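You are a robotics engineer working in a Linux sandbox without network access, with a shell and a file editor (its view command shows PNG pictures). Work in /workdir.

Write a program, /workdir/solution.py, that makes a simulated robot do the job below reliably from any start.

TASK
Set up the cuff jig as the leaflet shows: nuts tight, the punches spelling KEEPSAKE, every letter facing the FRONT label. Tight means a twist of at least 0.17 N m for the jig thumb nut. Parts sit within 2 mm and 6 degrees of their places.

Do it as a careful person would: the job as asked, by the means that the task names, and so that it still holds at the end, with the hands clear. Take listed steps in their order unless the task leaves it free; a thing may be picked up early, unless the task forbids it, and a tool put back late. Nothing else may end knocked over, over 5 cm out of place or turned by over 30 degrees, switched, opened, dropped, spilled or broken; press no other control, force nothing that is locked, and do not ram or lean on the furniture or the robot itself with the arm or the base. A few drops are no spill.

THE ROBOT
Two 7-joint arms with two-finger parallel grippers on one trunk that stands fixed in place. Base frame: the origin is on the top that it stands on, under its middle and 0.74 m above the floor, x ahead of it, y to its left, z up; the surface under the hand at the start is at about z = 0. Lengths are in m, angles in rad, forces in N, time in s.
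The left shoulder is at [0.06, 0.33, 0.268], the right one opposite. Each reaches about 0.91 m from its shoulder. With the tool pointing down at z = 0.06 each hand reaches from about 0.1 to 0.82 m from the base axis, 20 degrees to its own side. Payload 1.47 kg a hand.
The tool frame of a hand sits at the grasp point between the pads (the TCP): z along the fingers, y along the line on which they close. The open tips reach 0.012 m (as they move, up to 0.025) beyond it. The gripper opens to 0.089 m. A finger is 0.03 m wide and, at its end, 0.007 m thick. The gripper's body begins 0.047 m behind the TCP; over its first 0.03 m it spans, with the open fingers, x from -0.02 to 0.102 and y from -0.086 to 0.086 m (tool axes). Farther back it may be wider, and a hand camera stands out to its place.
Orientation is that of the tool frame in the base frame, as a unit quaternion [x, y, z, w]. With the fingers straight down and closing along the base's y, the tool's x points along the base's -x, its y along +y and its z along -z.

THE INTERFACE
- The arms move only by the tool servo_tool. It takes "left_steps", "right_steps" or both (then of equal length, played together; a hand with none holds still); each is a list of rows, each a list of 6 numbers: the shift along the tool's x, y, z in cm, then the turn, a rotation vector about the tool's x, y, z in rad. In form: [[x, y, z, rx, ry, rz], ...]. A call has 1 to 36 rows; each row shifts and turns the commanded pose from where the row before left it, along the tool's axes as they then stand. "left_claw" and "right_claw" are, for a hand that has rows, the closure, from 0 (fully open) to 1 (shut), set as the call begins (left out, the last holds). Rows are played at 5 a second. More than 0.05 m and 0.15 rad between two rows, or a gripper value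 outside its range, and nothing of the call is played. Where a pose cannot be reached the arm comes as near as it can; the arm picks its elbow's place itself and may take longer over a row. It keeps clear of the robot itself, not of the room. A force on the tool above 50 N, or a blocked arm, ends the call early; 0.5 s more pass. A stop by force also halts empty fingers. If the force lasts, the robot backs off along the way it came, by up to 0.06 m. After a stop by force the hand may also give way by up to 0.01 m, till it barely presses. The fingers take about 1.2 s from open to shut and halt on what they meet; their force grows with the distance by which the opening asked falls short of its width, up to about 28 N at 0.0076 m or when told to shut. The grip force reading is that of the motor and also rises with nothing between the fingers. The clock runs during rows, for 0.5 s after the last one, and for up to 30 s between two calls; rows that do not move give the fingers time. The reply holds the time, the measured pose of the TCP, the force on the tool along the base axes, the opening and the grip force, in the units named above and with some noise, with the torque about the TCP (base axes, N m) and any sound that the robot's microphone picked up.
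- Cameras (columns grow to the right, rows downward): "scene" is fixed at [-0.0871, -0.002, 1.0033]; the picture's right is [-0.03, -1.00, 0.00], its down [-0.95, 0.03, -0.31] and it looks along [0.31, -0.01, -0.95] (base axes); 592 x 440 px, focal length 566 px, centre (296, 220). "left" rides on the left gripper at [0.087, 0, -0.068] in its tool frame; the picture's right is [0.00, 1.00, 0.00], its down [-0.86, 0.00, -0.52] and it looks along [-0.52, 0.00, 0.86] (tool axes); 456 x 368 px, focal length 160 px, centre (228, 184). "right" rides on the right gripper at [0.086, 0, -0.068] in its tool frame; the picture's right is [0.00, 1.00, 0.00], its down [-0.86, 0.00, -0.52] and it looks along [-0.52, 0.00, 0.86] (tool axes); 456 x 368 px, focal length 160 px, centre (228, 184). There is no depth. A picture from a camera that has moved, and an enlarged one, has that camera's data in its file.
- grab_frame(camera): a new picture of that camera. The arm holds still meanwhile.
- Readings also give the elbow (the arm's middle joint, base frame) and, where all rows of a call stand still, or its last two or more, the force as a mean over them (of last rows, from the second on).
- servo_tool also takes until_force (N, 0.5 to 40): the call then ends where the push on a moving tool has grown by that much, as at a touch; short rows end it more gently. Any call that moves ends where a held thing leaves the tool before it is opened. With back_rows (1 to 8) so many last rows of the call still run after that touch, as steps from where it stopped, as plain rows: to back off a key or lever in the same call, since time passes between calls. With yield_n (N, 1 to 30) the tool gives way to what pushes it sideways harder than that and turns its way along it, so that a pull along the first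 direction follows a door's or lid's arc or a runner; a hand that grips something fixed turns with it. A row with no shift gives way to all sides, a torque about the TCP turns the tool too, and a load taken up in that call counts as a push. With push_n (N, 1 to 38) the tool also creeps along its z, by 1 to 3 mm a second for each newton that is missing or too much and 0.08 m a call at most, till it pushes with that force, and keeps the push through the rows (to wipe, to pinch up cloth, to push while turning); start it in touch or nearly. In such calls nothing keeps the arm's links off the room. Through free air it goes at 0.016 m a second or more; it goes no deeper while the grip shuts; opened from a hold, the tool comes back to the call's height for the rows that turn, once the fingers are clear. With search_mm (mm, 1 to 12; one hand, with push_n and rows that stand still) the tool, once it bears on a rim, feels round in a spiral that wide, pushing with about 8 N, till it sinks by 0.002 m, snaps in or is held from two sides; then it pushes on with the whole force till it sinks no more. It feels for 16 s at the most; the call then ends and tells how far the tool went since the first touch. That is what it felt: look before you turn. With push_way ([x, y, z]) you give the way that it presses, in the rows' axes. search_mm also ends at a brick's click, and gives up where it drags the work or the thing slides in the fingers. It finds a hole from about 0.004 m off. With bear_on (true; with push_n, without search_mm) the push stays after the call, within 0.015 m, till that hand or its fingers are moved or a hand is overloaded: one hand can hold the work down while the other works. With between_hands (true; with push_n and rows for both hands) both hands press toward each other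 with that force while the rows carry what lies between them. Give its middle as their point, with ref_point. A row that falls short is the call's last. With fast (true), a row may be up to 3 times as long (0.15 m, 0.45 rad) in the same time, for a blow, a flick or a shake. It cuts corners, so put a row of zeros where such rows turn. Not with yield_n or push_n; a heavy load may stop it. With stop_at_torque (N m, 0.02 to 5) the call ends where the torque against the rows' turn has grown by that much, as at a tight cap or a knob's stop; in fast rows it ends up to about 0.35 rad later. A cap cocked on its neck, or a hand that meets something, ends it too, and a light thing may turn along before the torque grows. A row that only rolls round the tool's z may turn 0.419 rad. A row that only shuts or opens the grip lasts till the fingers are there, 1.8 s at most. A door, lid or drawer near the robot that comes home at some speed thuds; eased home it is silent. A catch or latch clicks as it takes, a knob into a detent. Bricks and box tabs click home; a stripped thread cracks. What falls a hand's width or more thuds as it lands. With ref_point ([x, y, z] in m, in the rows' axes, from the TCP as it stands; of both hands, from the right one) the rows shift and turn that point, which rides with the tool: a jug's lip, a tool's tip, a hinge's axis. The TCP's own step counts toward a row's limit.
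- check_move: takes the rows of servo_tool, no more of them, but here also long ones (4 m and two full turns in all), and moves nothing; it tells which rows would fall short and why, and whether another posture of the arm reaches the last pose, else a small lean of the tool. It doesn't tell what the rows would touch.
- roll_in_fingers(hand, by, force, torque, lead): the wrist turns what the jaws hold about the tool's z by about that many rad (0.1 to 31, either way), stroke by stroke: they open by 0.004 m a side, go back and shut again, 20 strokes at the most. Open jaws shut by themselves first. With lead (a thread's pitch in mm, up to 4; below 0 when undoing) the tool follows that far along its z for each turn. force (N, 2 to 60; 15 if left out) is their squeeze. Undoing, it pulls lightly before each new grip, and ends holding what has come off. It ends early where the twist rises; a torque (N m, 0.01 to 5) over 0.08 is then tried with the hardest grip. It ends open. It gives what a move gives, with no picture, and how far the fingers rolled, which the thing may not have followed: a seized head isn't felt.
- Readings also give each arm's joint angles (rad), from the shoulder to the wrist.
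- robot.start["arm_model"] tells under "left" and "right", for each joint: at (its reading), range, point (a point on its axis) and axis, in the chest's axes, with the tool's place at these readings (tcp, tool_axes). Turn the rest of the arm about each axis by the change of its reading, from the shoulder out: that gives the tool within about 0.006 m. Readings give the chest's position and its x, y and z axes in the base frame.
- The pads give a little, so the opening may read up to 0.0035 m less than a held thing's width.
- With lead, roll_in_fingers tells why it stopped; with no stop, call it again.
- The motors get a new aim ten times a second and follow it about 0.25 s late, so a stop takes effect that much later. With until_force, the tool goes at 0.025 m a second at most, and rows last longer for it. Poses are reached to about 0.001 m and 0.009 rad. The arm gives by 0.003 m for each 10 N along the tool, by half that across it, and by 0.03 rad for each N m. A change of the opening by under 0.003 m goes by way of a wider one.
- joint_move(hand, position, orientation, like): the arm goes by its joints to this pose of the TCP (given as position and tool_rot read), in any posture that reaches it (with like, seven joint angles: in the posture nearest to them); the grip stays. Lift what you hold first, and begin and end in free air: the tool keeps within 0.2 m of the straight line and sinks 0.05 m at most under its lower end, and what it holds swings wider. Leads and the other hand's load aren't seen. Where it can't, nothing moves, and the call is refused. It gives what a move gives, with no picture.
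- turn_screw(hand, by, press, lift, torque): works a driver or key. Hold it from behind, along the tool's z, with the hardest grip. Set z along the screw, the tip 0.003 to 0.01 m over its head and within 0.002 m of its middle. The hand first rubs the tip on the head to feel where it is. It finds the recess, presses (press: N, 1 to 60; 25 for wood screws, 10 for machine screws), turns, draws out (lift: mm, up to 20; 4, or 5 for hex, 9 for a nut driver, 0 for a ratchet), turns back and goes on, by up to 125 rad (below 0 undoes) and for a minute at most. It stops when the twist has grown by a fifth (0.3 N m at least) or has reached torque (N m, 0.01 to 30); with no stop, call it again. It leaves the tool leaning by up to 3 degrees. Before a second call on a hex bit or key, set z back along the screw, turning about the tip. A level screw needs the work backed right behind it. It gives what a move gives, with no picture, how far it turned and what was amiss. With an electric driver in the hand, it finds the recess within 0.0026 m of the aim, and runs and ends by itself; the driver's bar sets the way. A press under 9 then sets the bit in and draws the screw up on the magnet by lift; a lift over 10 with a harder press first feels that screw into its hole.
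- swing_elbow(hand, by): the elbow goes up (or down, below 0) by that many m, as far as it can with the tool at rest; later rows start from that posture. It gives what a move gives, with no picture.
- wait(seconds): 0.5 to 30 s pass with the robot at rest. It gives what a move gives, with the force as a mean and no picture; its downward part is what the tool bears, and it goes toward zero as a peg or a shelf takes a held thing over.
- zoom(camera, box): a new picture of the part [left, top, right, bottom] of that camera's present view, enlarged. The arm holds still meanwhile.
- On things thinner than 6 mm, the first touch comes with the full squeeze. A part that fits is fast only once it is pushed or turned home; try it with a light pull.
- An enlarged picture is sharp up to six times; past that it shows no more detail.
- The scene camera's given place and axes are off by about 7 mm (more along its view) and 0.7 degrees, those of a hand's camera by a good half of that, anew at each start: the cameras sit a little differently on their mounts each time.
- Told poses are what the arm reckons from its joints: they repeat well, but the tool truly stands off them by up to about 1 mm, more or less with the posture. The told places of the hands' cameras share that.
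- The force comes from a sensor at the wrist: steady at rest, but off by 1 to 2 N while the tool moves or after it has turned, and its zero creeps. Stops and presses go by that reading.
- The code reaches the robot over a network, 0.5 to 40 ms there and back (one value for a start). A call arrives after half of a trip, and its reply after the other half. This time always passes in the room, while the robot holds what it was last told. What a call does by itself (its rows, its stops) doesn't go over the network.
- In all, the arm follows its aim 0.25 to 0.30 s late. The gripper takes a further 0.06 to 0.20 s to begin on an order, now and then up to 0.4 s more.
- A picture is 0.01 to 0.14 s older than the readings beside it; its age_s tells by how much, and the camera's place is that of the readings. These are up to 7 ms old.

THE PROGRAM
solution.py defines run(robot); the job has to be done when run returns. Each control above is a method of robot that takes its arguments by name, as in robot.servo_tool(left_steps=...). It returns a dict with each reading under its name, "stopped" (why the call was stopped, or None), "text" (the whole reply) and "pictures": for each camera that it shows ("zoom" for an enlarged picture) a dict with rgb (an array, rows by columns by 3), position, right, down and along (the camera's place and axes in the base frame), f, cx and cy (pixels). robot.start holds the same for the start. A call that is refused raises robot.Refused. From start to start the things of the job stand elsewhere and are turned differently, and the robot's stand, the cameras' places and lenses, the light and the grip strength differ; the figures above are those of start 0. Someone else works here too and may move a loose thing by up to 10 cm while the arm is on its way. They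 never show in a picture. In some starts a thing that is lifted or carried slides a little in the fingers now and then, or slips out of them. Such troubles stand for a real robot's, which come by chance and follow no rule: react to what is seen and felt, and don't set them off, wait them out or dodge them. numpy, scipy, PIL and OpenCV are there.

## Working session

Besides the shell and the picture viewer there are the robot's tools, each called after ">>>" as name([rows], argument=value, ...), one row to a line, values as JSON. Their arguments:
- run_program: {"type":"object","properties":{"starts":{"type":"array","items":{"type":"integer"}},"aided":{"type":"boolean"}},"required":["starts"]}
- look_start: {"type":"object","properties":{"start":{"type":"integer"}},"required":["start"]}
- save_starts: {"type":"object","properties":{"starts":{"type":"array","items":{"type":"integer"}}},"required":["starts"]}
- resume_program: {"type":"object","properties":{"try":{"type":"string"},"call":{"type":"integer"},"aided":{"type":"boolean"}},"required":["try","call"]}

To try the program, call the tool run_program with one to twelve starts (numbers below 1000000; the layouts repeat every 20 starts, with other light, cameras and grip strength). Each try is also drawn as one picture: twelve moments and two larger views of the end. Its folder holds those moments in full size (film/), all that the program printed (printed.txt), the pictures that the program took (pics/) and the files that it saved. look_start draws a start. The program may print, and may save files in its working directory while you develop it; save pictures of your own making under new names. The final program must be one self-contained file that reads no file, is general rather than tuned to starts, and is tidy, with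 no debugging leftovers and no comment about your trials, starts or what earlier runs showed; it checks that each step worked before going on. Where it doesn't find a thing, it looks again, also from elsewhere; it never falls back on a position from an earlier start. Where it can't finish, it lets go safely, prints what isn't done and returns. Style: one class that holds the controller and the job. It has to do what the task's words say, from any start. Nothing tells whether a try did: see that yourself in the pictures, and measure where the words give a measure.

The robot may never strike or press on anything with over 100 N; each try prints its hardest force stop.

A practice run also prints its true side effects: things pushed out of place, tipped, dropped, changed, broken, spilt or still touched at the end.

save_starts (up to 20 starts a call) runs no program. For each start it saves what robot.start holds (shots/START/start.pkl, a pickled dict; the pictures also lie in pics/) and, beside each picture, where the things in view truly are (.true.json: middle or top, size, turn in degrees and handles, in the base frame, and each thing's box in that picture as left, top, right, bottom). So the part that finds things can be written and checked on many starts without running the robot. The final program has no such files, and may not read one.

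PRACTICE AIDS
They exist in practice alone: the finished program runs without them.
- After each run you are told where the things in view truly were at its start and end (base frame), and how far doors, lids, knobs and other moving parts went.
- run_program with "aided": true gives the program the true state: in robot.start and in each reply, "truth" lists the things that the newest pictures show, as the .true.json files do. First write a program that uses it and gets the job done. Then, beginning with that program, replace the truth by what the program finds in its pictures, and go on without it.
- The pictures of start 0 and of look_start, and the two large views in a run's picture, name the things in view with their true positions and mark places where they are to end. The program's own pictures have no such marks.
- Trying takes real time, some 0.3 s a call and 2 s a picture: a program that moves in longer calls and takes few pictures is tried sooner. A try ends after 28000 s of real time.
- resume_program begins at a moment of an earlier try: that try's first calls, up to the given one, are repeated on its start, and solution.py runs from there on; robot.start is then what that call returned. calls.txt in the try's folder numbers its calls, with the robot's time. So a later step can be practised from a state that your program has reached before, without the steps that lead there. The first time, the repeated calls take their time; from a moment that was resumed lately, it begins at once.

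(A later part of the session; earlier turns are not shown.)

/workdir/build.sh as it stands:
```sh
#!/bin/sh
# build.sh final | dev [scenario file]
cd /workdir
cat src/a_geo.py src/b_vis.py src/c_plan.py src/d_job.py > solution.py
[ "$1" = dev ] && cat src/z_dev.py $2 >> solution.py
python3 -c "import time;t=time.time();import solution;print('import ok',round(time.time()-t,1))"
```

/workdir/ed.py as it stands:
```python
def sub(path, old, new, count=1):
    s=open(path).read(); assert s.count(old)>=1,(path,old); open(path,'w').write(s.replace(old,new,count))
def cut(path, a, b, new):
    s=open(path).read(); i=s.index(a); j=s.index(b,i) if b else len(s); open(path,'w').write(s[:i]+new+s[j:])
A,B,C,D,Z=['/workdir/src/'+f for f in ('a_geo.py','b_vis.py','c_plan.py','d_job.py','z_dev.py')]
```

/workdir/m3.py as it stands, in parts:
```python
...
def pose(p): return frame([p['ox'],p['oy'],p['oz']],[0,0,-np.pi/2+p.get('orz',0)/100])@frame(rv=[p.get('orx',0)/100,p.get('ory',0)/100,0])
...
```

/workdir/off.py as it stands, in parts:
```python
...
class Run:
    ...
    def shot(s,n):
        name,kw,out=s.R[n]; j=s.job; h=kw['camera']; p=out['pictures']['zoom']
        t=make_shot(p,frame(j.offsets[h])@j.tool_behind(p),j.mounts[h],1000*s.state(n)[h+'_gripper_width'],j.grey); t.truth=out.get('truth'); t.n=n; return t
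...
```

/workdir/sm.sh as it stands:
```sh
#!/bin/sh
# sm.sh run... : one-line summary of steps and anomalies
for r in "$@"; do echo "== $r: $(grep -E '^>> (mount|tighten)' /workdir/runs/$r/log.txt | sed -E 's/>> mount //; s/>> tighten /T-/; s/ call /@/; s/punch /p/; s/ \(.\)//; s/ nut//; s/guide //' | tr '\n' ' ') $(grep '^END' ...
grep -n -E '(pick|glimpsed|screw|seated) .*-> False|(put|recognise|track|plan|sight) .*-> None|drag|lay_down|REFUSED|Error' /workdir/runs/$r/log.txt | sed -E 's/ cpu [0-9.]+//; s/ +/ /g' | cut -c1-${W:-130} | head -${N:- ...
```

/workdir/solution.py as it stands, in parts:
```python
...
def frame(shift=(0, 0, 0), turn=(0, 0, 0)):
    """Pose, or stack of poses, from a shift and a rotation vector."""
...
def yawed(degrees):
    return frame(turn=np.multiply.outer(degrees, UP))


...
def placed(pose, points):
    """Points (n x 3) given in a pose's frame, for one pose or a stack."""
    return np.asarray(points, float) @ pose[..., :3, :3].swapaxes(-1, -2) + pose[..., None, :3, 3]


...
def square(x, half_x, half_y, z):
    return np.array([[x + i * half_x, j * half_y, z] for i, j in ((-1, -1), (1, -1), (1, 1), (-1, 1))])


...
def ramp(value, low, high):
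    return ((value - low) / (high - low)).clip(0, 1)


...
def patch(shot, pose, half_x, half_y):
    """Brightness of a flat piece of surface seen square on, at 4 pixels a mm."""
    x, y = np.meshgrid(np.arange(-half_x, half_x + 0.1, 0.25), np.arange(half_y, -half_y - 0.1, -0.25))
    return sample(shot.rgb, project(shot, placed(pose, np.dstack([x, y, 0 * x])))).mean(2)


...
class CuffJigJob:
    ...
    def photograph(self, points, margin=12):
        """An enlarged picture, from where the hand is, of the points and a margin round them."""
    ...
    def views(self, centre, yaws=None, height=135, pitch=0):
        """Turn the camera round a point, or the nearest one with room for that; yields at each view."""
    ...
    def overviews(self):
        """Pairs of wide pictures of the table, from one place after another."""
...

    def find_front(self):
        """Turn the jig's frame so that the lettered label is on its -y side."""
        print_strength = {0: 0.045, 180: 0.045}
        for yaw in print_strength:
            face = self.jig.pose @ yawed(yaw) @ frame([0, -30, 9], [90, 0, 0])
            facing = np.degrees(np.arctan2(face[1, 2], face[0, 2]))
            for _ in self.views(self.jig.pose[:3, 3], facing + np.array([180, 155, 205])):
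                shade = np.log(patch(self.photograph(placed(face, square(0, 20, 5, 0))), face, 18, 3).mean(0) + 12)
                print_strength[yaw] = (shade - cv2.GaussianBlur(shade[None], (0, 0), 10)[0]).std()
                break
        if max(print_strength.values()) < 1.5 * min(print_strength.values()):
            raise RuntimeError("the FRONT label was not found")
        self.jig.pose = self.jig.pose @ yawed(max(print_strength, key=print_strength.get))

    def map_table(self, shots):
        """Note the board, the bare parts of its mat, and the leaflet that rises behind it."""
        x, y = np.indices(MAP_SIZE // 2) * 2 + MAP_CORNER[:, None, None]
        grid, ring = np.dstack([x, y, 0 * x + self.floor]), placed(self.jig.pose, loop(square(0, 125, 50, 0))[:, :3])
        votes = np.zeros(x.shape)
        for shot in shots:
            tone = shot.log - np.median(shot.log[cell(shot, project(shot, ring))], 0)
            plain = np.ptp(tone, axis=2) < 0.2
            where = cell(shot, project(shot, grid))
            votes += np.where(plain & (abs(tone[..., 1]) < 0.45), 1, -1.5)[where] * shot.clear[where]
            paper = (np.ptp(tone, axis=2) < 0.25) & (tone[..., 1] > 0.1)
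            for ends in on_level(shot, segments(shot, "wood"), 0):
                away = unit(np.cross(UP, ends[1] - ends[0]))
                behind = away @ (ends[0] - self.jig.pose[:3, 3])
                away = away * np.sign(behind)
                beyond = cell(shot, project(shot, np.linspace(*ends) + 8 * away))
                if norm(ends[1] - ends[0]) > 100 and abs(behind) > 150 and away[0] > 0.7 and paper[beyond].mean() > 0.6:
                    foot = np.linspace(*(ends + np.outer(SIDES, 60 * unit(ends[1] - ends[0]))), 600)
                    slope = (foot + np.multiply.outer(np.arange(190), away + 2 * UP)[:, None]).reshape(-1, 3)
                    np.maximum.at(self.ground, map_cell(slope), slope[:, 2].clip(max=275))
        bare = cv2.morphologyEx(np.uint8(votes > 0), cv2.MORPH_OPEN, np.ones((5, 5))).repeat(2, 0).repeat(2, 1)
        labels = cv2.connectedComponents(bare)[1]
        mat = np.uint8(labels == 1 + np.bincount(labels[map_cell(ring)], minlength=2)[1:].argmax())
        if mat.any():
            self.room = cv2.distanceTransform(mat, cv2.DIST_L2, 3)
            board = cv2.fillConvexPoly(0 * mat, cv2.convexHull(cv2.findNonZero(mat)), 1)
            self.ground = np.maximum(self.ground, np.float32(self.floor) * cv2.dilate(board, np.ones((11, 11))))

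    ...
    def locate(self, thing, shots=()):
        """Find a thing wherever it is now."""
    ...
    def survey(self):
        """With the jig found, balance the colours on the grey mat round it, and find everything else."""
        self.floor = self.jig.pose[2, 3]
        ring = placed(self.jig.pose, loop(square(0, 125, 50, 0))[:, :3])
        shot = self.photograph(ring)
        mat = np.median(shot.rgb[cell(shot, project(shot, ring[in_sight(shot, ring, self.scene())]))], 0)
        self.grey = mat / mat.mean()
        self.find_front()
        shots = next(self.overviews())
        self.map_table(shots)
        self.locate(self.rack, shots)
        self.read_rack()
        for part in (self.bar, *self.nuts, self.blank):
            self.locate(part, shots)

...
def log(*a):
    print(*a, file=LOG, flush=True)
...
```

```bash
cd /workdir && grep -n -E "^>> mount right|plan right|recognise right nut|put right|pick right|lower |sight|END" runs/025_start47/log.txt | sed -E 's/ +/ /g; s/array//g; s/\[[0-9., ]+\] (ERR|slid)/\1/' | cut -c1-190
```

```text
1:>> mount right nut call 0
2: plan right nut -> ('grasp', ([-11.4, -11.4, -19.5, -23.5, 56.8, 40.7]), None, ([ 316. , -306. , 26.2, -80.9, 46.7, 46.7])) cpu 2.5
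12: pick right nut -> True cpu 0.1
19: sight right nut -> [2] slid [ 0.4 -0. 0. -0. -0. -0. ] ERR [ 0.1 -0.3 0.3] tilt 90/90.1 cpu 0.7
23: sight right nut -> [2] slid [ 1.4 -0.1 -1.1 -0. -0. -0. ] ERR [-0.7 -1.6 0.1] tilt 90/90.1 cpu 0.8
30: lower [ 320. -324.3 41.5 -111.1 119.3 46. ] -> -1.2251419505928212 cpu 0.0
31: put right nut -> [ 316. -306. 26.2 -80.9 46.7 46.7] cpu 1.7
51: recognise right nut -> [ 316.1 -306.7 18.8 -75. -65.4 -75. ] ERR [ 0.1 0.3 -0.2] tilt 90/90.0 cpu 0.3
53:>> mount right nut call 35
54: plan right nut -> ('grasp', ([ 19. , -0. , 13.4, -155.9, 0. , 90. ]), 'jig', ([92., 0., 67., 0., 0., 30.])) cpu 0.2
64: pick right nut -> True cpu 0.1
71: sight right nut -> slid [-0. -0. -0.1 -0. -0.1 0. ] ERR [-0.6 0.3 -0.2] tilt 1/0.2 cpu 1.1
76: sight right nut -> slid [-0. 0. -0.1 -0. -0.2 0. ] ERR [-0.4 0.2 0.4] tilt 0/0.3 cpu 0.7
79: lower [ 208.7 -227.9 87.9 -116.8 68. 67.2] -> 0.7856138160774151 cpu 0.0
80: put right nut -> [ 199.5 -211.7 74.5 -0. -0. -60.4] cpu 1.9
100: recognise right nut -> [ 199.8 -211.6 74.4 -0. -0. -134.8] ERR [-0.2 0.4 -0.6] tilt 0/0.0 cpu 0.3
102:END 915.2 [('punch 1 (K)', False), ('punch 2 (E)', False), ('punch 3 (E)', False), ('punch 4 (P)', False), ('punch 5 (S)', False), ('punch 6 (A)', False), ('punch 7 (K)', False), ('punch
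```

```bash
cd /workdir && grep -n -E "^>> mount|plan |put |pick .*False|lower |held thing|left the tool" runs/023_start54/log.txt | sed -E 's/ +/ /g; s/array//g; s/\[[0-9., ]+\] (ERR|slid)/\1/; s/ F \[.*stopped/ stopped/' | cut -c1-170 | sed -n 14,80p; N=0 ./sm.sh 023_start46 023_start52 023_start53 023_start55 023_start56 023_start57 023_start58 023_start59 | cut -c1-250
```

```text
283:>> mount left nut call 199
284: plan left nut -> ('grasp', ([ -4. , 4. , 23.6, 63.5, 153.3, -8.4]), 'jig', ([-92., 0., 67., 0., 0., 180.])) cpu 0.9
290: pick left nut -> False cpu 0.1
323:>> mount left nut call 229
324: plan left nut -> ('grasp', ([ 0. , 0. , 21.4, 173.9, 46.6, -0. ]), 'jig', ([ -92., 0., 67., -0., -0., -150.])) cpu 0.1
352: lower [199.9 -28. 96.5 46.7 173.3 -0.2] -> 0.49229920533575466 cpu 0.0
353: put left nut -> [200.5 -28.4 74.6 0. 0. 119.8] cpu 1.8
374:>> mount right nut call 261
375: plan right nut -> ('grasp', ([ -5.5, 1.5, 23.6, 21.6, 163.7, -2.8]), 'jig', ([ 92., 0., 67., 0., 0., -60.])) cpu 2.4
404: lower [ 204.5 -210.8 97.1 175.3 22.1 -22.9] -> 0.4272087888936795 cpu 0.0
405: put right nut -> [ 198.9 -212.2 74.6 -0. -0. -150.7] cpu 1.8
533:>> mount punch 1 (K) call 373
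545: plan punch 1 (K) -> ('grasp', ([ -0. , 0. , 39.8, 0. , 180. , 0. ]), 'guide bar', ([-49., 0., 20., 0., 0., 0.])) cpu 0.0
570: lower [200.7 -71.3 110.3 127.3 127.1 -0.1] -> 0.7657246133045561 cpu 0.0
571: put punch 1 (K) -> [200.7 -71.6 71.1 -0.1 -0.1 -90.1] cpu 1.8
579:>> mount punch 2 (E) call 399
580: plan punch 2 (E) -> ('grasp', ([ 10. , -0. , 39.8, -180. , 0. , 0. ]), 'guide bar', ([-35., 0., 20., 0., 0., 0.])) cpu 0.5
593: . 409 servo r t 1017.5 [235.8 -30.5 194.5 89.2 0.5 -0.8] w 0.0 stopped in row 11 (right hand): the held thing left the tool; the commanded pose is now the measured o
595: put punch 2 (E) -> None cpu 0.0
651:>> mount punch 2 (E) call 450
652: plan punch 2 (E) -> ('grasp', ([ 10. , -0. , 39.8, -180. , 0. , 0. ]), 'guide bar', ([-35., 0., 20., 0., 0., 0.])) cpu 0.4
679: lower [ 200.6 -96.8 111.1 126.9 -127.3 0.4] -> 15.860180890128632 cpu 0.0
708: lower [ 200.6 -97.6 114.5 127.2 -127.1 0.2] -> -0.20619463912397862 cpu 0.0
709: put punch 2 (E) -> [200.6 -86.7 71.1 -0.1 -0.1 -89.9] cpu 8.3
717:>> mount punch 3 (E) call 486
718: plan punch 3 (E) -> ('grasp', ([ 10. , -0. , 39.8, -180. , 0. , 0. ]), 'guide bar', ([-21., 0., 20., 0., 0., 0.])) cpu 0.6
731: . 496 servo r t 1183.3 [250.2 17.6 195.5 90.6 0.5 -1. ] w 0.0 stopped in row 11 (right hand): the held thing left the tool; the commanded pose is now the measured on
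733: put punch 3 (E) -> None cpu 0.0
787:>> mount punch 3 (E) call 533
788: plan punch 3 (E) -> ('grasp', ([ 10. , -0. , 39.8, -180. , 0. , 0. ]), 'guide bar', ([-21., 0., 20., 0., 0., 0.])) cpu 0.5
814: lower [ 201. -110.7 110.5 -127. 127.5 0.1] -> 16.10360865929215 cpu 0.0
842: lower [ 200.7 -110.5 110.5 127.2 -127.3 0.1] -> -0.09827881491426638 cpu 0.0
843: put punch 3 (E) -> [ 200.7 -100.4 71.1 -0.1 -0.1 -90.1] cpu 8.9
851:>> mount punch 4 (P) call 567
852: plan punch 4 (P) -> ('grasp', ([ 10. , 0. , 39.8, 0. , 180. , 0. ]), 'guide bar', ([-7., 0., 20., 0., 0., 0.])) cpu 1.1
878: lower [ 200.5 -123.5 110.1 127.4 127. -0.2] -> 0.28314861719181295 cpu 0.0
879: put punch 4 (P) -> [ 200.5 -113.7 71.2 -0.1 -0.1 -90.2] cpu 1.9
887:>> mount punch 5 (S) call 585
888: plan punch 5 (S) -> ('grasp', ([ 10. , -0. , 39.8, -180. , 0. , 0. ]), 'guide bar', ([ 7., 0., 20., 0., 0., 0.])) cpu 1.3
902: put punch 5 (S) -> None cpu 0.0
955:>> mount punch 5 (S) call 625
956: plan punch 5 (S) -> ('grasp', ([ 10. , -0. , 39.8, -180. , 0. , 0. ]), 'guide bar', ([ 7., 0., 20., 0., 0., 0.])) cpu 1.4
981: lower [ 200.9 -138.4 111.1 -126.9 127.1 0.7] -> 0.36380772587774857 cpu 0.0
982: put punch 5 (S) -> [ 200.9 -128.1 71.2 -0.1 -0.1 -90.1] cpu 1.6
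990:>> mount punch 6 (A) call 642
991: plan punch 6 (A) -> ('grasp', ([ 10. , -0. , 39.8, -180. , 0. , 0. ]), 'guide bar', ([21., 0., 20., 0., 0., 0.])) cpu 0.9
1017: lower [ 200.8 -152.7 110.2 -127. 127.3 0.3] -> 0.029737906364360356 cpu 0.0
1018: put punch 6 (A) -> [ 200.8 -142.3 71.2 -0.1 -0.1 -90.1] cpu 1.5
1026:>> mount punch 7 (K) call 660
1027: plan punch 7 (K) -> ('grasp', ([ 10. , -0. , 39.8, -180. , 0. , 0. ]), 'guide bar', ([35., 0., 20., 0., 0., 0.])) cpu 1.1
1053: lower [ 200.6 -166.7 111.1 -126.9 127.3 0.4] -> 0.12062787180053647 cpu 0.0
1054: put punch 7 (K) -> [ 200.6 -156.4 71.3 -0.1 -0.1 -90.2] cpu 1.9
1062:>> mount punch 8 (E) call 678
1063: plan punch 8 (E) -> ('grasp', ([ 10. , 0. , 39.8, 0. , 180. , 0. ]), 'guide bar', ([49., 0., 20., 0., 0., 0.])) cpu 1.4
1089: lower [ 200.5 -179.7 110.8 127.4 127.1 -0.1] -> -0.14380720350173704 cpu 0.0
1090: put punch 8 (E) -> [ 200.5 -169.8 71.3 -0.1 -0.1 -90.2] cpu 1.4
== 023_start46: blank@67 bar@104 left@142 right@175 T-left@208 T-right@246 p1@285 p2@312 p3@344 p4@374 p5@391 p6@409 p7@428 p8@459  END 1199.5 [] [np.True_, np.True_]
== 023_start52: blank@73 bar@128 left@172 right@205 T-left@235 T-right@270 p1@299 p2@316 p3@334 p4@365 p5@382 p6@401 p7@422 p8@442  END 1128.6 [] [np.True_, np.True_]
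== 023_start53: blank@72 bar@139 left@181 right@214 T-left@247 T-right@284 p1@312 p2@331 p3@349 p4@367 p5@400 p6@432 p7@450 p8@468  END 1214.4 [] [np.True_, np.True_]
== 023_start55: blank@73 bar@106 left@147 left@193 right@224 T-left@258 T-right@293 p1@335 p2@362 p3@393 p4@425 p5@442 p6@460 p7@493 p8@524  END 1348.5 [] [np.True_, np.True_]
== 023_start56: blank@73 bar@111 left@152 right@185 T-left@218 T-right@257 p1@299 p2@326 p3@357 p4@388 p5@405 p6@423 p7@442 p8@461  END 1198.6 [] [np.True_, np.True_]
== 023_start57: blank@72 bar@108 left@149 right@185 T-left@215 T-right@253 p1@294 p2@321 p3@342 p4@376 p5@393 p6@412 p7@430 p8@448  END 1190.7 [] [np.True_, np.True_]
== 023_start58: blank@67 bar@147 left@188 right@219 T-left@252 T-right@289 p1@331 p2@357 p3@375 p4@393 p5@411 p6@433 p6@473 p7@490 p8@511  END 1264.6 [] [np.True_, np.True_]
== 023_start59: blank@72 bar@104 left@142 left@172 right@205 T-left@238 T-right@277 p1@320 p2@347 p3@379 p4@411 p5@428 p6@447 p7@465 p8@483  END 1271.2 [] [np.True_, np.True_]
```

```bash
cd /workdir && cat src/b_vis.py
```

```text
# ---------------------------------------------------------------- pictures

DIRECTIONS = 12


def make_shot(picture, tool, mount, opening, grey):
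    """A picture with its camera's pose, the log of its balanced colours and the hand's outline."""
    rgb = cv2.GaussianBlur(np.float32(picture["rgb"] / grey), (0, 0), 0.8)
    shot = Record(rgb=rgb, log=np.log(rgb + 12), tool=tool, camera=tool @ mount, opening=opening,
                  f=picture["f"], centre=np.array([picture["cx"], picture["cy"]]) - 0.5, maps={})
    shot.clear = np.pad(np.ones(rgb.shape[:2], np.uint8)[3:-3, 3:-3], 3)
    for box in hand_boxes(opening)[:7]:
        mask(shot, corners_of(box + [[-1, 1], [0, 0], [0, 1]]))
    return shot


def mask(shot, points):
    """Mark what lies behind points that ride with the tool as hidden; returns the shot."""
    if len(points):
        outline = project(shot, placed(shot.tool, points))
        cv2.fillConvexPoly(shot.clear, cv2.convexHull(np.int32(outline.clip(-9999, 9999))), 0)
    return shot


def project(shot, points):
    seen = (points - shot.camera[:3, 3]) @ shot.camera[:3, :3]
    return shot.f * seen[..., :2] / seen[..., 2:].clip(5) + shot.centre


def rays(shot, pixels):
    flat = (pixels - shot.centre) / shot.f
    return unit(np.concatenate([flat, np.ones_like(flat[..., :1])], -1) @ shot.camera[:3, :3].T)


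def on_level(shot, pixels, height):
    eye, ray = shot.camera[:3, 3], rays(shot, pixels)
    return eye + ray * (height - eye[2]) / ray[..., 2:].clip(max=-0.05)


def cell(shot, pixels):
    """Row and column indices; what lies outside the picture gets its border."""
    rows, columns = shot.clear.shape
    index = np.rint(pixels).clip(0, [columns - 1, rows - 1]).astype(int)
    return index[..., 1], index[..., 0]


def sample(image, pixels):
    return cv2.remap(image, np.float32(pixels), None, cv2.INTER_LINEAR, borderMode=cv2.BORDER_REPLICATE)


def in_sight(shot, points, scene):
    """Which points are in the picture and hidden neither by the hand nor by a (shape, pose)."""
    return (shot.clear[cell(shot, project(shot, points))] > 0) & ~screened(points, shot.camera[:3, 3], scene)


def ramp(value, low, high):
    return ((value - low) / (high - low)).clip(0, 1)


def colour_map(shot, colour):
    """How well each pixel suits a material, from 0 to 1."""
    if colour not in shot.maps:
        red, green, blue = np.moveaxis(shot.log, -1, 0)
        warm, yellow = red - green, green - blue
        if colour == "dark":
            size = int(26 * shot.f / shot.camera[2, 3]) | 1
            disc = cv2.getStructuringElement(cv2.MORPH_RECT, (size, size))
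            fit = ramp(cv2.morphologyEx(red.copy(), cv2.MORPH_BLACKHAT, disc), 0.1, 0.4) * ramp(warm, -0.3, -0.2)
        else:
            fit = {"steel": ramp(abs(red - blue), 0.45, 0.3),
                   "wood": ramp(yellow, 0.15, 0.3) * ramp(warm, 0.45, 0.35),
                   "blue": ramp(warm, -0.15, -0.35),
                   "brass": ramp(yellow - warm, 0.3, 0.5) * ramp(warm, -0.2, -0.1),
                   "copper": np.maximum(ramp(warm - yellow / 2, 0.04, 0.14) * ramp(yellow, -0.05, 0.05),
                                        0.7 * ramp(shot.rgb[..., 1] / max(shot.rgb[..., 1].max(), 170), 0.7, 0.85))}[colour]
        shot.maps[colour] = fit * shot.clear
    return shot.maps[colour]


def edge_map(shot):
    """For each direction, how near each pixel is to an edge that runs that way."""
    if "edges" not in shot.maps:
        smooth = cv2.GaussianBlur(shot.log, (0, 0), 0.7) * 1000
        dx, dy = (cv2.Sobel(smooth, -1, i, 1 - i, scale=1 / 8) for i in (1, 0))
        size = np.hypot(dx, dy)
        floor = max(16, 2.5 * np.median(size.max(2)))
        edge = cv2.Canny(np.int16(dx), np.int16(dy), floor, 2 * floor, L2gradient=True) > 0
        angle = np.arctan2((2 * dx * dy).sum(2), (dx * dx - dy * dy).sum(2)) / 2 + np.pi / 2
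        layers = []
        for way in np.arange(DIRECTIONS) * np.pi / DIRECTIONS:
            match = edge & (abs(np.sin(angle - way)) < 0.28)
            layers.append(cv2.distanceTransform(np.uint8(~match), cv2.DIST_L2, 3))
        shot.maps["edges"] = 1 / (1 + (np.array(layers) / max(2, 0.8 * shot.f / shot.camera[2, 3])) ** 2)
    return shot.maps["edges"]


def outline_of(shape):
    """Few edge samples of a shape's main body, each with the normals of its two faces."""
    rows = []
    for a, b in edges_of(shape.boxes[0]) if len(shape.boxes) else []:
        normals = [axis * np.sign(a - shape.boxes[0].mean(1)) for axis in np.eye(3)[a == b]]
        if norm(b - a) > 5:
            rows += [np.r_[row, *normals] for row in line(a, b, np.sqrt(norm(b - a)) * 1.3)]
    for x, radius, low, high in shape.rounds if shape is NUT else []:
        for z, side in ((low, -1), (high, 1)):
            rows += [np.r_[row, UP * side, row[4], -row[3], 0] for row in circle(x, radius, z)[::2]]
    return np.array(rows)


def tint(shape, poses, shots):
    """Colour fit along the middle of a shape, less that on its worse side, for a stack of poses."""
    size = np.ptp(shape.bounds, axis=1)
    middle = shape.boxes[0].mean(1) if len(shape.boxes) else np.zeros(3)
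    core = placed(poses, middle + np.outer(np.linspace(-0.4, 0.4, 7), np.diag(size)[size.argmax()]))
    fit, count = 0, 1
    for shot in shots:
        aside = unit(np.cross(core[:, -1] - core[:, 0], core[:, 3] - shot.camera[:3, 3])) * (0.7 * size[1] + 3)
        where = cell(shot, project(shot, core + np.multiply.outer([0, -1, 1], aside[:, None])))
        fit = fit + colour_map(shot, shape.colour)[where].sum(-1)
        count = count + shot.clear[where].sum(-1)
    inside, *beside = fit / count
    return inside if shape is JIG else (inside - 0.5 * np.max(beside, 0)).clip(0)


def coppery(pose, shot):
    """The share of a blank at this pose that shows copper's own colour rather than glare."""
    red, green, blue = shot.log[cell(shot, project(shot, placed(pose, line([-75, 0, 1], [75, 0, 1])[:, :3])))].T
    return np.mean((red - green - (green - blue) / 2 > 0.07) & (green - blue > 0.1))


def rate(shape, poses, shots):
    """Rough agreement of a stack of poses with the pictures, from 0 to 1."""
    rows = outline_of(shape)
    fit, count = 0, 0
    for shot in shots:
        seen = inv(shot.camera) @ poses
        points = placed(seen, rows[:, :3])
        way, first, second = (rows[:, i:i + 3] @ seen[:, :3, :3].swapaxes(1, 2) for i in (3, 6, 9))
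        first, second = (first * points).sum(-1) < 0, (second * points).sum(-1) < 0
        weight = (first ^ second) + 0.4 * (first & second)
        flat = points[..., :2] / points[..., 2:].clip(5)
        way = way[..., :2] - flat * way[..., 2:]
        layer = np.rint(np.arctan2(way[..., 1], way[..., 0]) / np.pi * DIRECTIONS).astype(int) % DIRECTIONS
        where = cell(shot, flat * shot.f + shot.centre)
        fit = fit + (weight * np.where(shot.clear[where], edge_map(shot)[(layer, *where)], 0.35)).sum(1)
        count = count + weight.sum(1)
    return fit / count * (0.5 + 0.5 * tint(shape, poses, shots))


def segments(shot, colour):
    """End pixels of the straight edges that border on a material."""
    found = [np.zeros((0, 2, 2))]
    for channel in (0, 2):
        image = np.uint8(ramp(shot.log[..., channel], 2.8, 5.6) * 255)
        lines = cv2.createLineSegmentDetector(quant=1.0).detect(image)[0]
        if lines is not None:
            found.append(lines.reshape(-1, 2, 2))
    ends = np.concatenate(found)
    near = cv2.dilate(colour_map(shot, colour), np.ones((7, 7)))
    ends = ends[near[cell(shot, ends.mean(1))] > 0.4]
    return ends[np.argsort(-norm(ends[:, 1] - ends[:, 0], axis=1))[:120]]


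def edge_guesses(shape, shots, floor):
    """Poses that put a long edge of a boxy shape on a straight edge in the pictures."""
    size = np.ptp(shape.boxes[0], axis=1)
    found = [(shot, segments(shot, shape.colour)) for shot in shots]
    lines = [on_level(shot, ends, floor + size.min()) for shot, ends in found]
    for (one, ends), (other, others) in combinations(found, 2):
        eye, ray, sight = one.camera[:3, 3], rays(one, ends), rays(other, others)
        normal = unit(np.cross(sight[:, 0], sight[:, 1]))
        depth = (normal @ (other.camera[:3, 3] - eye))[:, None, None] / (np.einsum("jk,iek->jie", normal, ray) + 1e-9)
        points = eye + depth[..., None] * ray
        miss = norm(project(other, points.mean(2)) - others.mean(1)[:, None], axis=-1)
        lines.append(points[miss < 0.4 * norm(others[:, 1] - others[:, 0], axis=1)[:, None]])
    lines = np.concatenate(lines)
    share = norm(lines[:, 1] - lines[:, 0], axis=1) / size.max()
    sound = (share > 0.3) & (share < 1.2) & (abs(lines[..., 2] - floor - 55) < 70).all(1)
    lines = lines[sound][np.argsort(abs(share[sound] - 1))[:250]]
    lines = np.concatenate([lines, lines[:, ::-1]])
    if not len(lines):
        return np.zeros((0, 4, 4))
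    rails = [edge for edge in edges_of(shape.boxes[0]) if norm(edge[1] - edge[0]) > size.max() - 1]
    rails = np.array([rails[0], rails[0][::-1]] if shape is PUNCH else rails)
    rolls = range(0, 360, 15) if size[1] < 1.5 * size.min() else (-20, 0, 20) if shape is BLANK else [0]
    rolls = frame(turn=np.outer(rolls, [1, 0, 0]))
    mates = (rolls[:, None] @ inv(along(rails[:, 0], rails[:, 1]))).reshape(-1, 4, 4)
    return (along(lines[:, 0], lines[:, 1])[:, None] @ mates).reshape(-1, 4, 4)


def blob_guesses(shape, shots, floor):
    """Poses of a small round shape, at any lean and height, behind each patch of its colour."""
    leans = [lean * np.array([np.cos(a), np.sin(a), 0]) for lean in (45, 90, 135) for a in np.arange(12) * np.pi / 6]
    turns, places = frame(turn=leans + [[0, 0, 0], [180, 0, 0]]), [np.zeros((0, 3))]
    for shot in shots:
        patches = np.uint8(colour_map(shot, shape.colour) > 0.5)
        _, _, stats, middles = cv2.connectedComponentsWithStats(patches)
        area = stats[1:, cv2.CC_STAT_AREA] * (shot.camera[2, 3] / shot.f) ** 2
        for height in range(0, 80, 7) if len(shots) > 1 else [9]:
            places.append(on_level(shot, middles[1:][(area > 80) & (area < 1800)], floor + height))
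    return (frame(np.vstack(places))[:, None] @ turns).reshape(-1, 4, 4)


def distinct(poses, scores, count, distance, angle):
    """Indices of the best poses that differ from each other."""
    order, kept = np.argsort(-scores), []
    while len(order) and len(kept) < count:
        kept.append(order[0])
        shift, turn = apart(poses[order[0]], poses[order])
        order = order[(shift > distance) | (turn > angle)]
    return kept


def nudged(poses, steps, axes):
    """Poses shifted, and turned about their own origins, by steps given in the axes."""
    moved = frame(turn=steps[..., 3:] @ axes.T) @ poses
    moved[..., :3, 3] = poses[..., :3, 3] + steps[..., :3] @ axes.T
    return moved


def climb(shape, poses, shots, spread, axes=np.eye(3), tries=40, rounds=5):
    """Improve each pose by ever smaller random steps; returns poses and their scores."""
    random, rows = np.random.default_rng(0), np.arange(len(poses))
    for scale in 0.65 ** np.arange(rounds):
        steps = random.normal(size=(len(poses), tries, 6)) * spread * scale
        steps *= random.random(steps.shape) < 0.6
        steps[:, 0] = 0
        tried = nudged(poses[:, None], steps, axes)
        scores = rate(shape, tried.reshape(-1, 4, 4), shots).reshape(-1, tries)
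        poses = tried[rows, scores.argmax(1)]
    return poses, scores.max(1)


def measure(shot, shape, pose, reach, scene=()):
    """Look across each visible edge of a shape, about reach mm far, for the edge in the picture."""
    eye = shot.camera[:3, 3]
    rows, own_eye = [shape.edges], placed(inv(pose), [eye])[0]
    for x, radius, low, high in shape.rounds:
        towards = own_eye[:2] - [x, 0]
        for side in SIDES:
            angle = np.arctan2(towards[1], towards[0]) + side * np.arccos(min(radius / norm(towards), 1))
            foot = [x + radius * np.cos(angle), radius * np.sin(angle)]
            rows.append(line(foot + [low], foot + [high]))
    rows = np.vstack(rows)
    points, way = placed(pose, rows[:, :3]), rows[:, 3:] @ pose[:3, :3].T
    visible = in_sight(shot, points, [(shape, pose), *scene])
    visible &= norm(np.cross(unit(points - eye), way), axis=1) > 0.25
    points, way = points[visible], way[visible]
    if not len(points):
        return Record(points=points, normals=points, offsets=np.zeros(0), found=np.zeros(0, bool))
    pixels = project(shot, points)
    run = unit(project(shot, points + 0.1 * way) - pixels)
    across = run[:, ::-1] * [-1, 1]
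    size = (points - eye) @ shot.camera[:3, 2] / shot.f
    width = max(reach / np.median(size), 1.5)
    steps = np.arange(-int(2.5 * width) - 2, int(2.5 * width) + 3)
    comb = pixels[:, None] + across[:, None] * steps[:, None]
    profile = np.mean([sample(shot.rgb, comb + k * run[:, None]) for k in range(-2, 3)], 0)
    slope, steps = norm(profile[:, 2:] - profile[:, :-2], axis=2), steps[2:-2]
    left, here, right = slope[:, :-2], slope[:, 1:-1], slope[:, 2:]
    peak = (here >= left) & (here > right) & (here > 4 + 0.04 * profile[:, 2:-2].mean(2))
    best = np.arange(len(points)), (peak * np.sqrt(here) * np.exp(-0.5 * (steps / width) ** 2)).argmax(1)
    fine = 0.5 * (left - right)[best] / (left - 2 * here + right)[best].clip(max=-1e-6)
    normals = np.c_[across, -(across * (pixels - shot.centre)).sum(1) / shot.f] @ shot.camera[:3, :3].T
    return Record(points=points, normals=normals, offsets=(steps[best[1]] + fine.clip(-1, 1)) * size, found=peak[best])


def leverage(edges, origin, axes):
    """How a small shift and turn about the origin moves each measured edge."""
    return np.c_[edges.normals @ axes, np.radians(np.cross(edges.points - origin, edges.normals)) @ axes]


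def robust_step(slopes, offsets, reach, leeway, so_far):
    """Least squares that discounts stray edges and keeps the total step near its leeway."""
    step, stiffness = np.zeros(len(so_far)), (max(reach, 0.6) / np.asarray(leeway, float)) ** 2
    for scale in np.geomspace(1, 0.35, 8) * reach:
        weight = 1 / (1 + ((offsets - slopes @ step) / scale) ** 2)
        step = np.linalg.solve(slopes.T @ (slopes * weight[:, None]) + np.diag(stiffness),
                               slopes.T @ (weight * offsets) - stiffness * so_far)
    return step


def fit(members, pose, shots, leeway=(9, 9, 9, 9, 9, 9), axes=np.eye(3), scene=(), reach=2.0, anchor=None):
    """Fit a rigid group of (shape, pose in the group); returns its pose and the share of edges met.

    The leeway counts from the anchor, or else from the pose at which the fit begins.
    """
    anchor = pose if anchor is None else anchor
    total = np.r_[(pose - anchor)[:3, 3] @ axes, turn_of(pose @ inv(anchor)) @ axes]
    for reach in np.geomspace(reach, 0.4, 6):
        group = [(shape, pose @ place) for shape, place in members]
        edges = [measure(shot, *member, reach, [*group, *scene]) for shot in shots for member in group]
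        found = np.concatenate([e.found for e in edges])
        slopes = np.vstack([leverage(e, pose[:3, 3], axes) for e in edges])[found]
        offsets = np.concatenate([e.offsets for e in edges])[found]
        step = robust_step(slopes, offsets, reach, leeway, total)
        pose, total = nudged(pose, step, axes), total + step
    return pose, np.sum(abs(offsets - slopes @ step) < 0.5) / max(len(found), 25)


def detect(shape, shots, floor, allowed=None, count=12):
    """The likeliest rough poses of a shape anywhere in the pictures, best first, with scores."""
    poses = (blob_guesses if shape is NUT else edge_guesses)(shape, shots, floor)
    tints = tint(shape, poses, shots)
    poses = poses[np.argsort(-tints)[:min(12000, np.sum(tints > 0.25))]]
    poses = poses[allowed(poses)] if allowed and len(poses) else poses
    if not len(poses):
        return poses, np.zeros(0)
    scores = np.concatenate([rate(shape, poses[i:i + 2000], shots) for i in range(0, len(poses), 2000)])
    turn = np.degrees(3 / np.ptp(shape.bounds))
    spread = np.array([2, 2, 2, turn, turn, turn]) * ([1, 1, 0.5, 0, 0, 1] if len(shots) == 1 else 1)
    poses, scores = climb(shape, poses[distinct(poses, scores, 40, 3, 20)], shots, spread)
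    scores = scores * allowed(poses) if allowed else scores
    best = [i for i in distinct(poses, scores, count, 3, 20) if scores[i] > 0.2]
    return poses[best], scores[best]


def fit_mount(shots, guesses, scene=()):
    """The camera's true place on the hand and the jig's pose, from views of the jig and the fingers."""
    corners = corners_of(JIG.boxes[0])
    wanted = [project(shot, placed(guess, corners)) for shot, guess in zip(shots, guesses)]

    def adopt(x):
        mount = nudged(MOUNT, x[:6], np.eye(3))
        for shot in shots:
            shot.camera = shot.tool @ mount
        return mount, nudged(guesses[0], x[6:], np.eye(3))

    def misses(x):
        points = placed(adopt(x)[1], corners)
        return np.r_[np.ravel([project(shot, points) for shot in shots]) - np.ravel(wanted), x / leeway]

    leeway = np.array([4, 4, 4, 0.7, 0.7, 0.7, 20, 20, 20, 0.15, 0.15, 5])
    total = least_squares(misses, np.zeros(12)).x
    for reach in np.geomspace(2, 0.4, 10):
        (mount, jig), slopes, offsets = adopt(total), [], []
        for shot in shots:
            on_jig = measure(shot, JIG, jig, reach, [(shape, jig @ place) for shape, place in scene])
            whole = Record(**{**vars(shot), "clear": np.pad(np.ones_like(shot.clear)[3:-3, 3:-3], 3)})
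            on_hand = measure(whole, finger_shape(shot.opening), shot.tool, 1.5 * reach)
            for edges, moves in ((on_jig, 1), (on_hand, 0)):
                slopes.append(np.c_[-leverage(edges, shot.camera[:3, 3], shot.tool[:3, :3]),
                                    moves * leverage(edges, jig[:3, 3], np.eye(3))][edges.found])
                offsets.append(edges.offsets[edges.found])
        total += robust_step(np.vstack(slopes), np.concatenate(offsets), reach, leeway, total)
    return adopt(total)


def patch(shot, pose, half_x, half_y):
    """Brightness of a flat piece of surface seen square on, at 4 pixels a mm."""
    x, y = np.meshgrid(np.arange(-half_x, half_x + 0.1, 0.25), np.arange(half_y, -half_y - 0.1, -0.25))
    return sample(shot.rgb, project(shot, placed(pose, np.dstack([x, y, 0 * x])))).mean(2)


def chamfer_evidence(pose, shots):
    """Above zero if close pictures show the slots' chamfers on the +z side of a bar, below if on its -z."""
    evidence = 0
    for shot, side in product(shots, SIDES):
        face = pose @ frame(turn=[90 - 90 * side, 0, 0])
        offset = shot.camera[:3, 3] - face[:3, 3]
        if unit(offset) @ face[:3, 2] > 0.42 and norm(offset) < 0.35 * shot.f:
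            edges = measure(shot, CHAMFERS, face, 0.3)
            evidence += side * np.sum((edges.found & (abs(edges.offsets) < 0.5)) - 0.5)
    return evidence


def glyph(strokes):
    image = np.zeros((35, 35), np.uint8)
    lines = [np.int32((np.reshape(stroke, (-1, 2)) * [4, -4] + 17) * 16) for stroke in strokes]
    return cv2.GaussianBlur(np.float32(cv2.polylines(image, lines, False, 255, 4, cv2.LINE_AA, 4)), (0, 0), 1.5)


GLYPHS = {
    "K": glyph([(-2, -2.8, -2, 2.8), (2, 2.8, -1.2, 0, 2.3, -2.8)]),
    "E": glyph([(1.9, 2.75, -1.6, 2.75, -1.6, -2.75, 1.9, -2.75), (-1.6, 0.1, 1.6, 0.1)]),
    "P": glyph([(-1.7, -2.8, -1.7, 2.75, 1, 2.75, 2.1, 1.9, 2.1, 0.6, 1, -0.3, -1.7, -0.3)]),
    "S": glyph([(1.6, 2.5, 0, 2.9, -1.5, 2.3, -1.7, 1, 0, 0.1, 1.8, -0.9, 1.6, -2.3, 0, -2.9, -1.8, -2.4)]),
    "A": glyph([(-2.5, -2.8, 0, 2.8, 2.5, -2.8), (-1.7, -1.5, 1.7, -1.5)])}
LETTER_FACES = np.array([frame([0, 0, 35]), frame([0, -5, 25.8], [90, 0, 0]) @ np.diag([1.15, 1.15, 1, 1])])


def lettering(pose, shots, scene=()):
    """For each letter, the evidence that it is on a punch's head and on its -y side, and its best match."""
    evidence, best = np.zeros((2, len(GLYPHS)))
    for shot, face in product(shots, pose @ LETTER_FACES):
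        facing = unit(shot.camera[:3, 3] - face[:3, 3]) @ face[:3, 2]
        if facing > 0.2 and in_sight(shot, placed(face, square(0, 1.5, 1.5, 0)), scene).all():
            seen = patch(shot, face, 5.25, 5.25)
            match = np.array([cv2.matchTemplate(seen, g, cv2.TM_CCOEFF_NORMED).max() for g in GLYPHS.values()])
            match *= ramp(seen[6:-6, 6:-6].std(), 1.5, 4)
            evidence, best = evidence + (match - 0.5).clip(0), np.maximum(best, match)
    return dict(zip(GLYPHS, zip(evidence, best)))


def read_punch(pose, shots, scene=()):
    """A punch's letter, or None if in doubt, and its pose turned so that the lettered side is its -y."""
    readings = [(*found, letter, turned) for turned in pose @ QUARTER_TURNS
                for letter, found in lettering(turned, shots, scene).items()]
    (evidence, match, letter, turned), rival = sorted(readings, key=lambda reading: -reading[0])[:2]
    return letter if match > 0.7 and evidence > rival[0] + 0.12 else None, turned


def fit_held(part, expected, shots, scene):
    """The pose of a part in the fingers, where it may have slid down or, less likely, pivoted.

    The camera lies in the plane of the pads, so mainly letters and edges across that plane tell.
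    """
    axes, members, leeway = shots[0].tool[:3, :3], [(part.shape, np.eye(4))], (0.8, 0.1, 0.8, 0.1, 1.2, 0.2)
    down = unit(axes[2, 1] * axes[:, 1] - UP)

    def merit(pose):
        evidence = 25 * min(lettering(pose, shots, scene)[part.letter][0], 0.22) if part.letter else 0
        for shot in shots:
            edges = measure(shot, part.shape, pose, 0.4, scene)
            telling = ramp(norm(edges.normals @ axes[:, ::2], axis=1), 0.05, 0.5)
            evidence += telling @ (edges.found * ramp(abs(edges.offsets), 0.8, 0.3) - 0.4)
        shift = (pose - expected)[:3, 3]
        drop = max(shift @ down, 0)
        return evidence - 0.1 * drop - 1.5 * norm(np.r_[shift - drop * down, apart(pose, expected)[1]])

    def best(guesses):
        poses = [fit(members, pose, shots, leeway, axes, scene, 1, anchor)[0] for pose, anchor in guesses]
        return max(poses, key=merit)

    others, scores = climb(part.shape, np.array([expected] * 24), shots, np.array([6, 0, 6, 0, 8, 0]), axes)
    pose = best([(frame(drop * down) @ expected, None) for drop in range(0, 25, 2)]
                + list(product(others[distinct(others, scores, 4, 1.5, 3)], [None, expected])))
    nearby = [(frame(shift * axis) @ pose, None) for shift in (-2, 2) for axis in axes.T[::2]]
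    return max(pose, best(nearby), key=merit)
```

```bash
cd /workdir && sed -n 272,284p src/d_job.py; ./build.sh final; awk 'length>120{print FILENAME": "FNR": "length": "$0}' solution.py; python3 -m pyflakes solution.py 2>&1 | head; python3 - <<'E'
import ast,re
s=open('/workdir/solution.py').read()
t=ast.parse(s)
names=[n.name for n in ast.walk(t) if isinstance(n,(ast.FunctionDef,ast.ClassDef))]+[x.id for n in t.body if isinstance(n,ast.Assign) for tt in n.targets for x in ast.walk(tt) if isinstance(x,ast.Name)]
for n in names:
    if len(re.findall(r'\b'+n+r'\b',s))<2: print('unused',n)
for f in ast.walk(t):
    if isinstance(f,ast.FunctionDef):
        st={x.id for x in ast.walk(f) if isinstance(x,ast.Name) and isinstance(x.ctx,ast.Store)}|{a.arg for a in f.args.args}
        ld={x.id for x in ast.walk(f) if isinstance(x,ast.Name) and isinstance(x.ctx,ast.Load)}
        if st-ld-{'_','self'}: print(f.name,st-ld)
print([f.name for f in ast.walk(t) if isinstance(f,ast.FunctionDef) and not ast.get_docstring(f)])
E
wc -l solution.py; grep -n "#" solution.py
```

```text
        """Turn the jig's frame so that the lettered label is on its -y side."""
        print_strength = {0: 0.045, 180: 0.045}
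        for yaw in print_strength:
            face = self.jig.pose @ yawed(yaw) @ frame([0, -30, 9], [90, 0, 0])
            facing = np.degrees(np.arctan2(face[1, 2], face[0, 2]))
            for _ in self.views(self.jig.pose[:3, 3], facing + np.array([180, 155, 205])):
                shade = np.log(patch(self.photograph(placed(face, square(0, 20, 5, 0))), face, 18, 3).mean(0) + 12)
                print_strength[yaw] = (shade - cv2.GaussianBlur(shade[None], (0, 0), 10)[0]).std()
                break
        if max(print_strength.values()) < 1.5 * min(print_strength.values()):
            raise RuntimeError("the FRONT label was not found")
        self.jig.pose = self.jig.pose @ yawed(max(print_strength, key=print_strength.get))

import ok 1.1
solution.py: 310: 124:                                         0.7 * ramp(shot.rgb[..., 1] / max(shot.rgb[..., 1].max(), 170), 0.7, 0.85))}[colour]
python3.13: No module named pyflakes
unused __init__
['yawed', 'raised', 'turn_of', 'second', 'unit', 'loop', 'square', 'circle', 'corners_of', 'edges_of', 'as_boxes', 'project', 'rays', 'on_level', 'sample', 'ramp', 'glyph', 'turns', 'run', 'adopt', 'misses', 'merit', 'best', '__init__', 'tool', 'opening', 'joints', 'bearing', 'grip', 'swing', 'withdraw', 'racked', 'standing', 'shift', 'tool_behind', 'orbit', 'holds', 'let_go', 'run', 'work', 'test', 'price', 'leaning', 'crowding']
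1606 solution.py
17:TWIST = 0.25  # N m, safely over the 0.17 N m that counts as tight
22:# ---------------------------------------------------------------- poses
81:# ---------------------------------------------------------------- shapes
144:# The jig's x runs along the word, its y away from the FRONT label, its z up from its foot.
196:# The camera's nominal place in the tool frame; its axes are right, down and along the view.
236:# ---------------------------------------------------------------- pictures
667:# ---------------------------------------------------------------- grasps and room
695:# entry: how deep a part goes into its seat; short: how far above it the part may be let go;
696:# alike: turns that change nothing; mistakes: poses that pictures confuse; stances: ways to
697:# stand it on the mat, the most useful first.
788:    # ------------------------------------------------------------ arm
924:    # ------------------------------------------------------------ what is known of the table
961:    # ------------------------------------------------------------ looking
1223:    # ------------------------------------------------------------ planning
1289:                    # A part that is set down to be regrasped needs room for a hand that leans the other way.
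1328:    # ------------------------------------------------------------ handling
1370:            # A flat blank is only caught if the finger tips stay pressed on what it lies on.
1573:    # ------------------------------------------------------------ the job
```

```bash
cd /workdir && python3 - <<'E'
from ed import *
cut(D,"    def find_front(self):","    def map_table",'''    def print_strength(self, yaw, height):
        """How much lettering shows on a long side of the jig; a plain side's share if it can't be seen."""
        face = self.jig.pose @ yawed(yaw) @ frame([0, -30, 9], [90, 0, 0])
        facing = np.degrees(np.arctan2(face[1, 2], face[0, 2]))
        for _ in self.views(self.jig.pose[:3, 3], facing + np.array([180, 155, 205]), height):
            shade = np.log(patch(self.photograph(placed(face, square(0, 20, 5, 0))), face, 18, 3).mean(0) + 12)
            return (shade - cv2.GaussianBlur(shade[None], (0, 0), 10)[0]).std()
        return 0.045

    def find_front(self):
        """Turn the jig's frame so that the lettered label is on its -y side."""
        for height in (135, 110, 160):
            front, back = (self.print_strength(yaw, height) for yaw in (0, 180))
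            if max(front, back) > 1.5 * min(front, back):
                self.jig.pose = self.jig.pose @ yawed(180 * (back > front))
                return
            self.locate(self.jig)
        raise RuntimeError("the FRONT label was not found")

''')
sub(D,"a plain side's share if it can't be seen","an undecided value if it can't be seen")
sub(D,"shots = next(self.overviews())","shots = next(self.overviews(), [])")
cut(B,'''        else:
            fit = {"steel"''',"        shot.maps[colour] = fit",'''        else:
            glare = ramp(shot.rgb[..., 1] / max(shot.rgb[..., 1].max(), 170), 0.7, 0.85)
            fit = {"steel": ramp(abs(red - blue), 0.45, 0.3),
                   "wood": ramp(yellow, 0.15, 0.3) * ramp(warm, 0.45, 0.35),
                   "blue": ramp(warm, -0.15, -0.35),
                   "brass": ramp(yellow - warm, 0.3, 0.5) * ramp(warm, -0.2, -0.1),
                   "copper": np.maximum(ramp(warm - yellow / 2, 0.04, 0.14) * ramp(yellow, -0.05, 0.05), 0.7 * glare),
                   }[colour]
''')
E
./build.sh final; awk 'length>120' solution.py; grep -h "find_front" runs/02[23]_*/log.txt | head -3
```

```text
import ok 0.8
   find_front -> None   cpu 0.1
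   find_front -> None   cpu 0.1
   find_front -> None   cpu 0.1
```

```bash
cd /workdir && ./build.sh dev
```

```text
import ok 0.9
```

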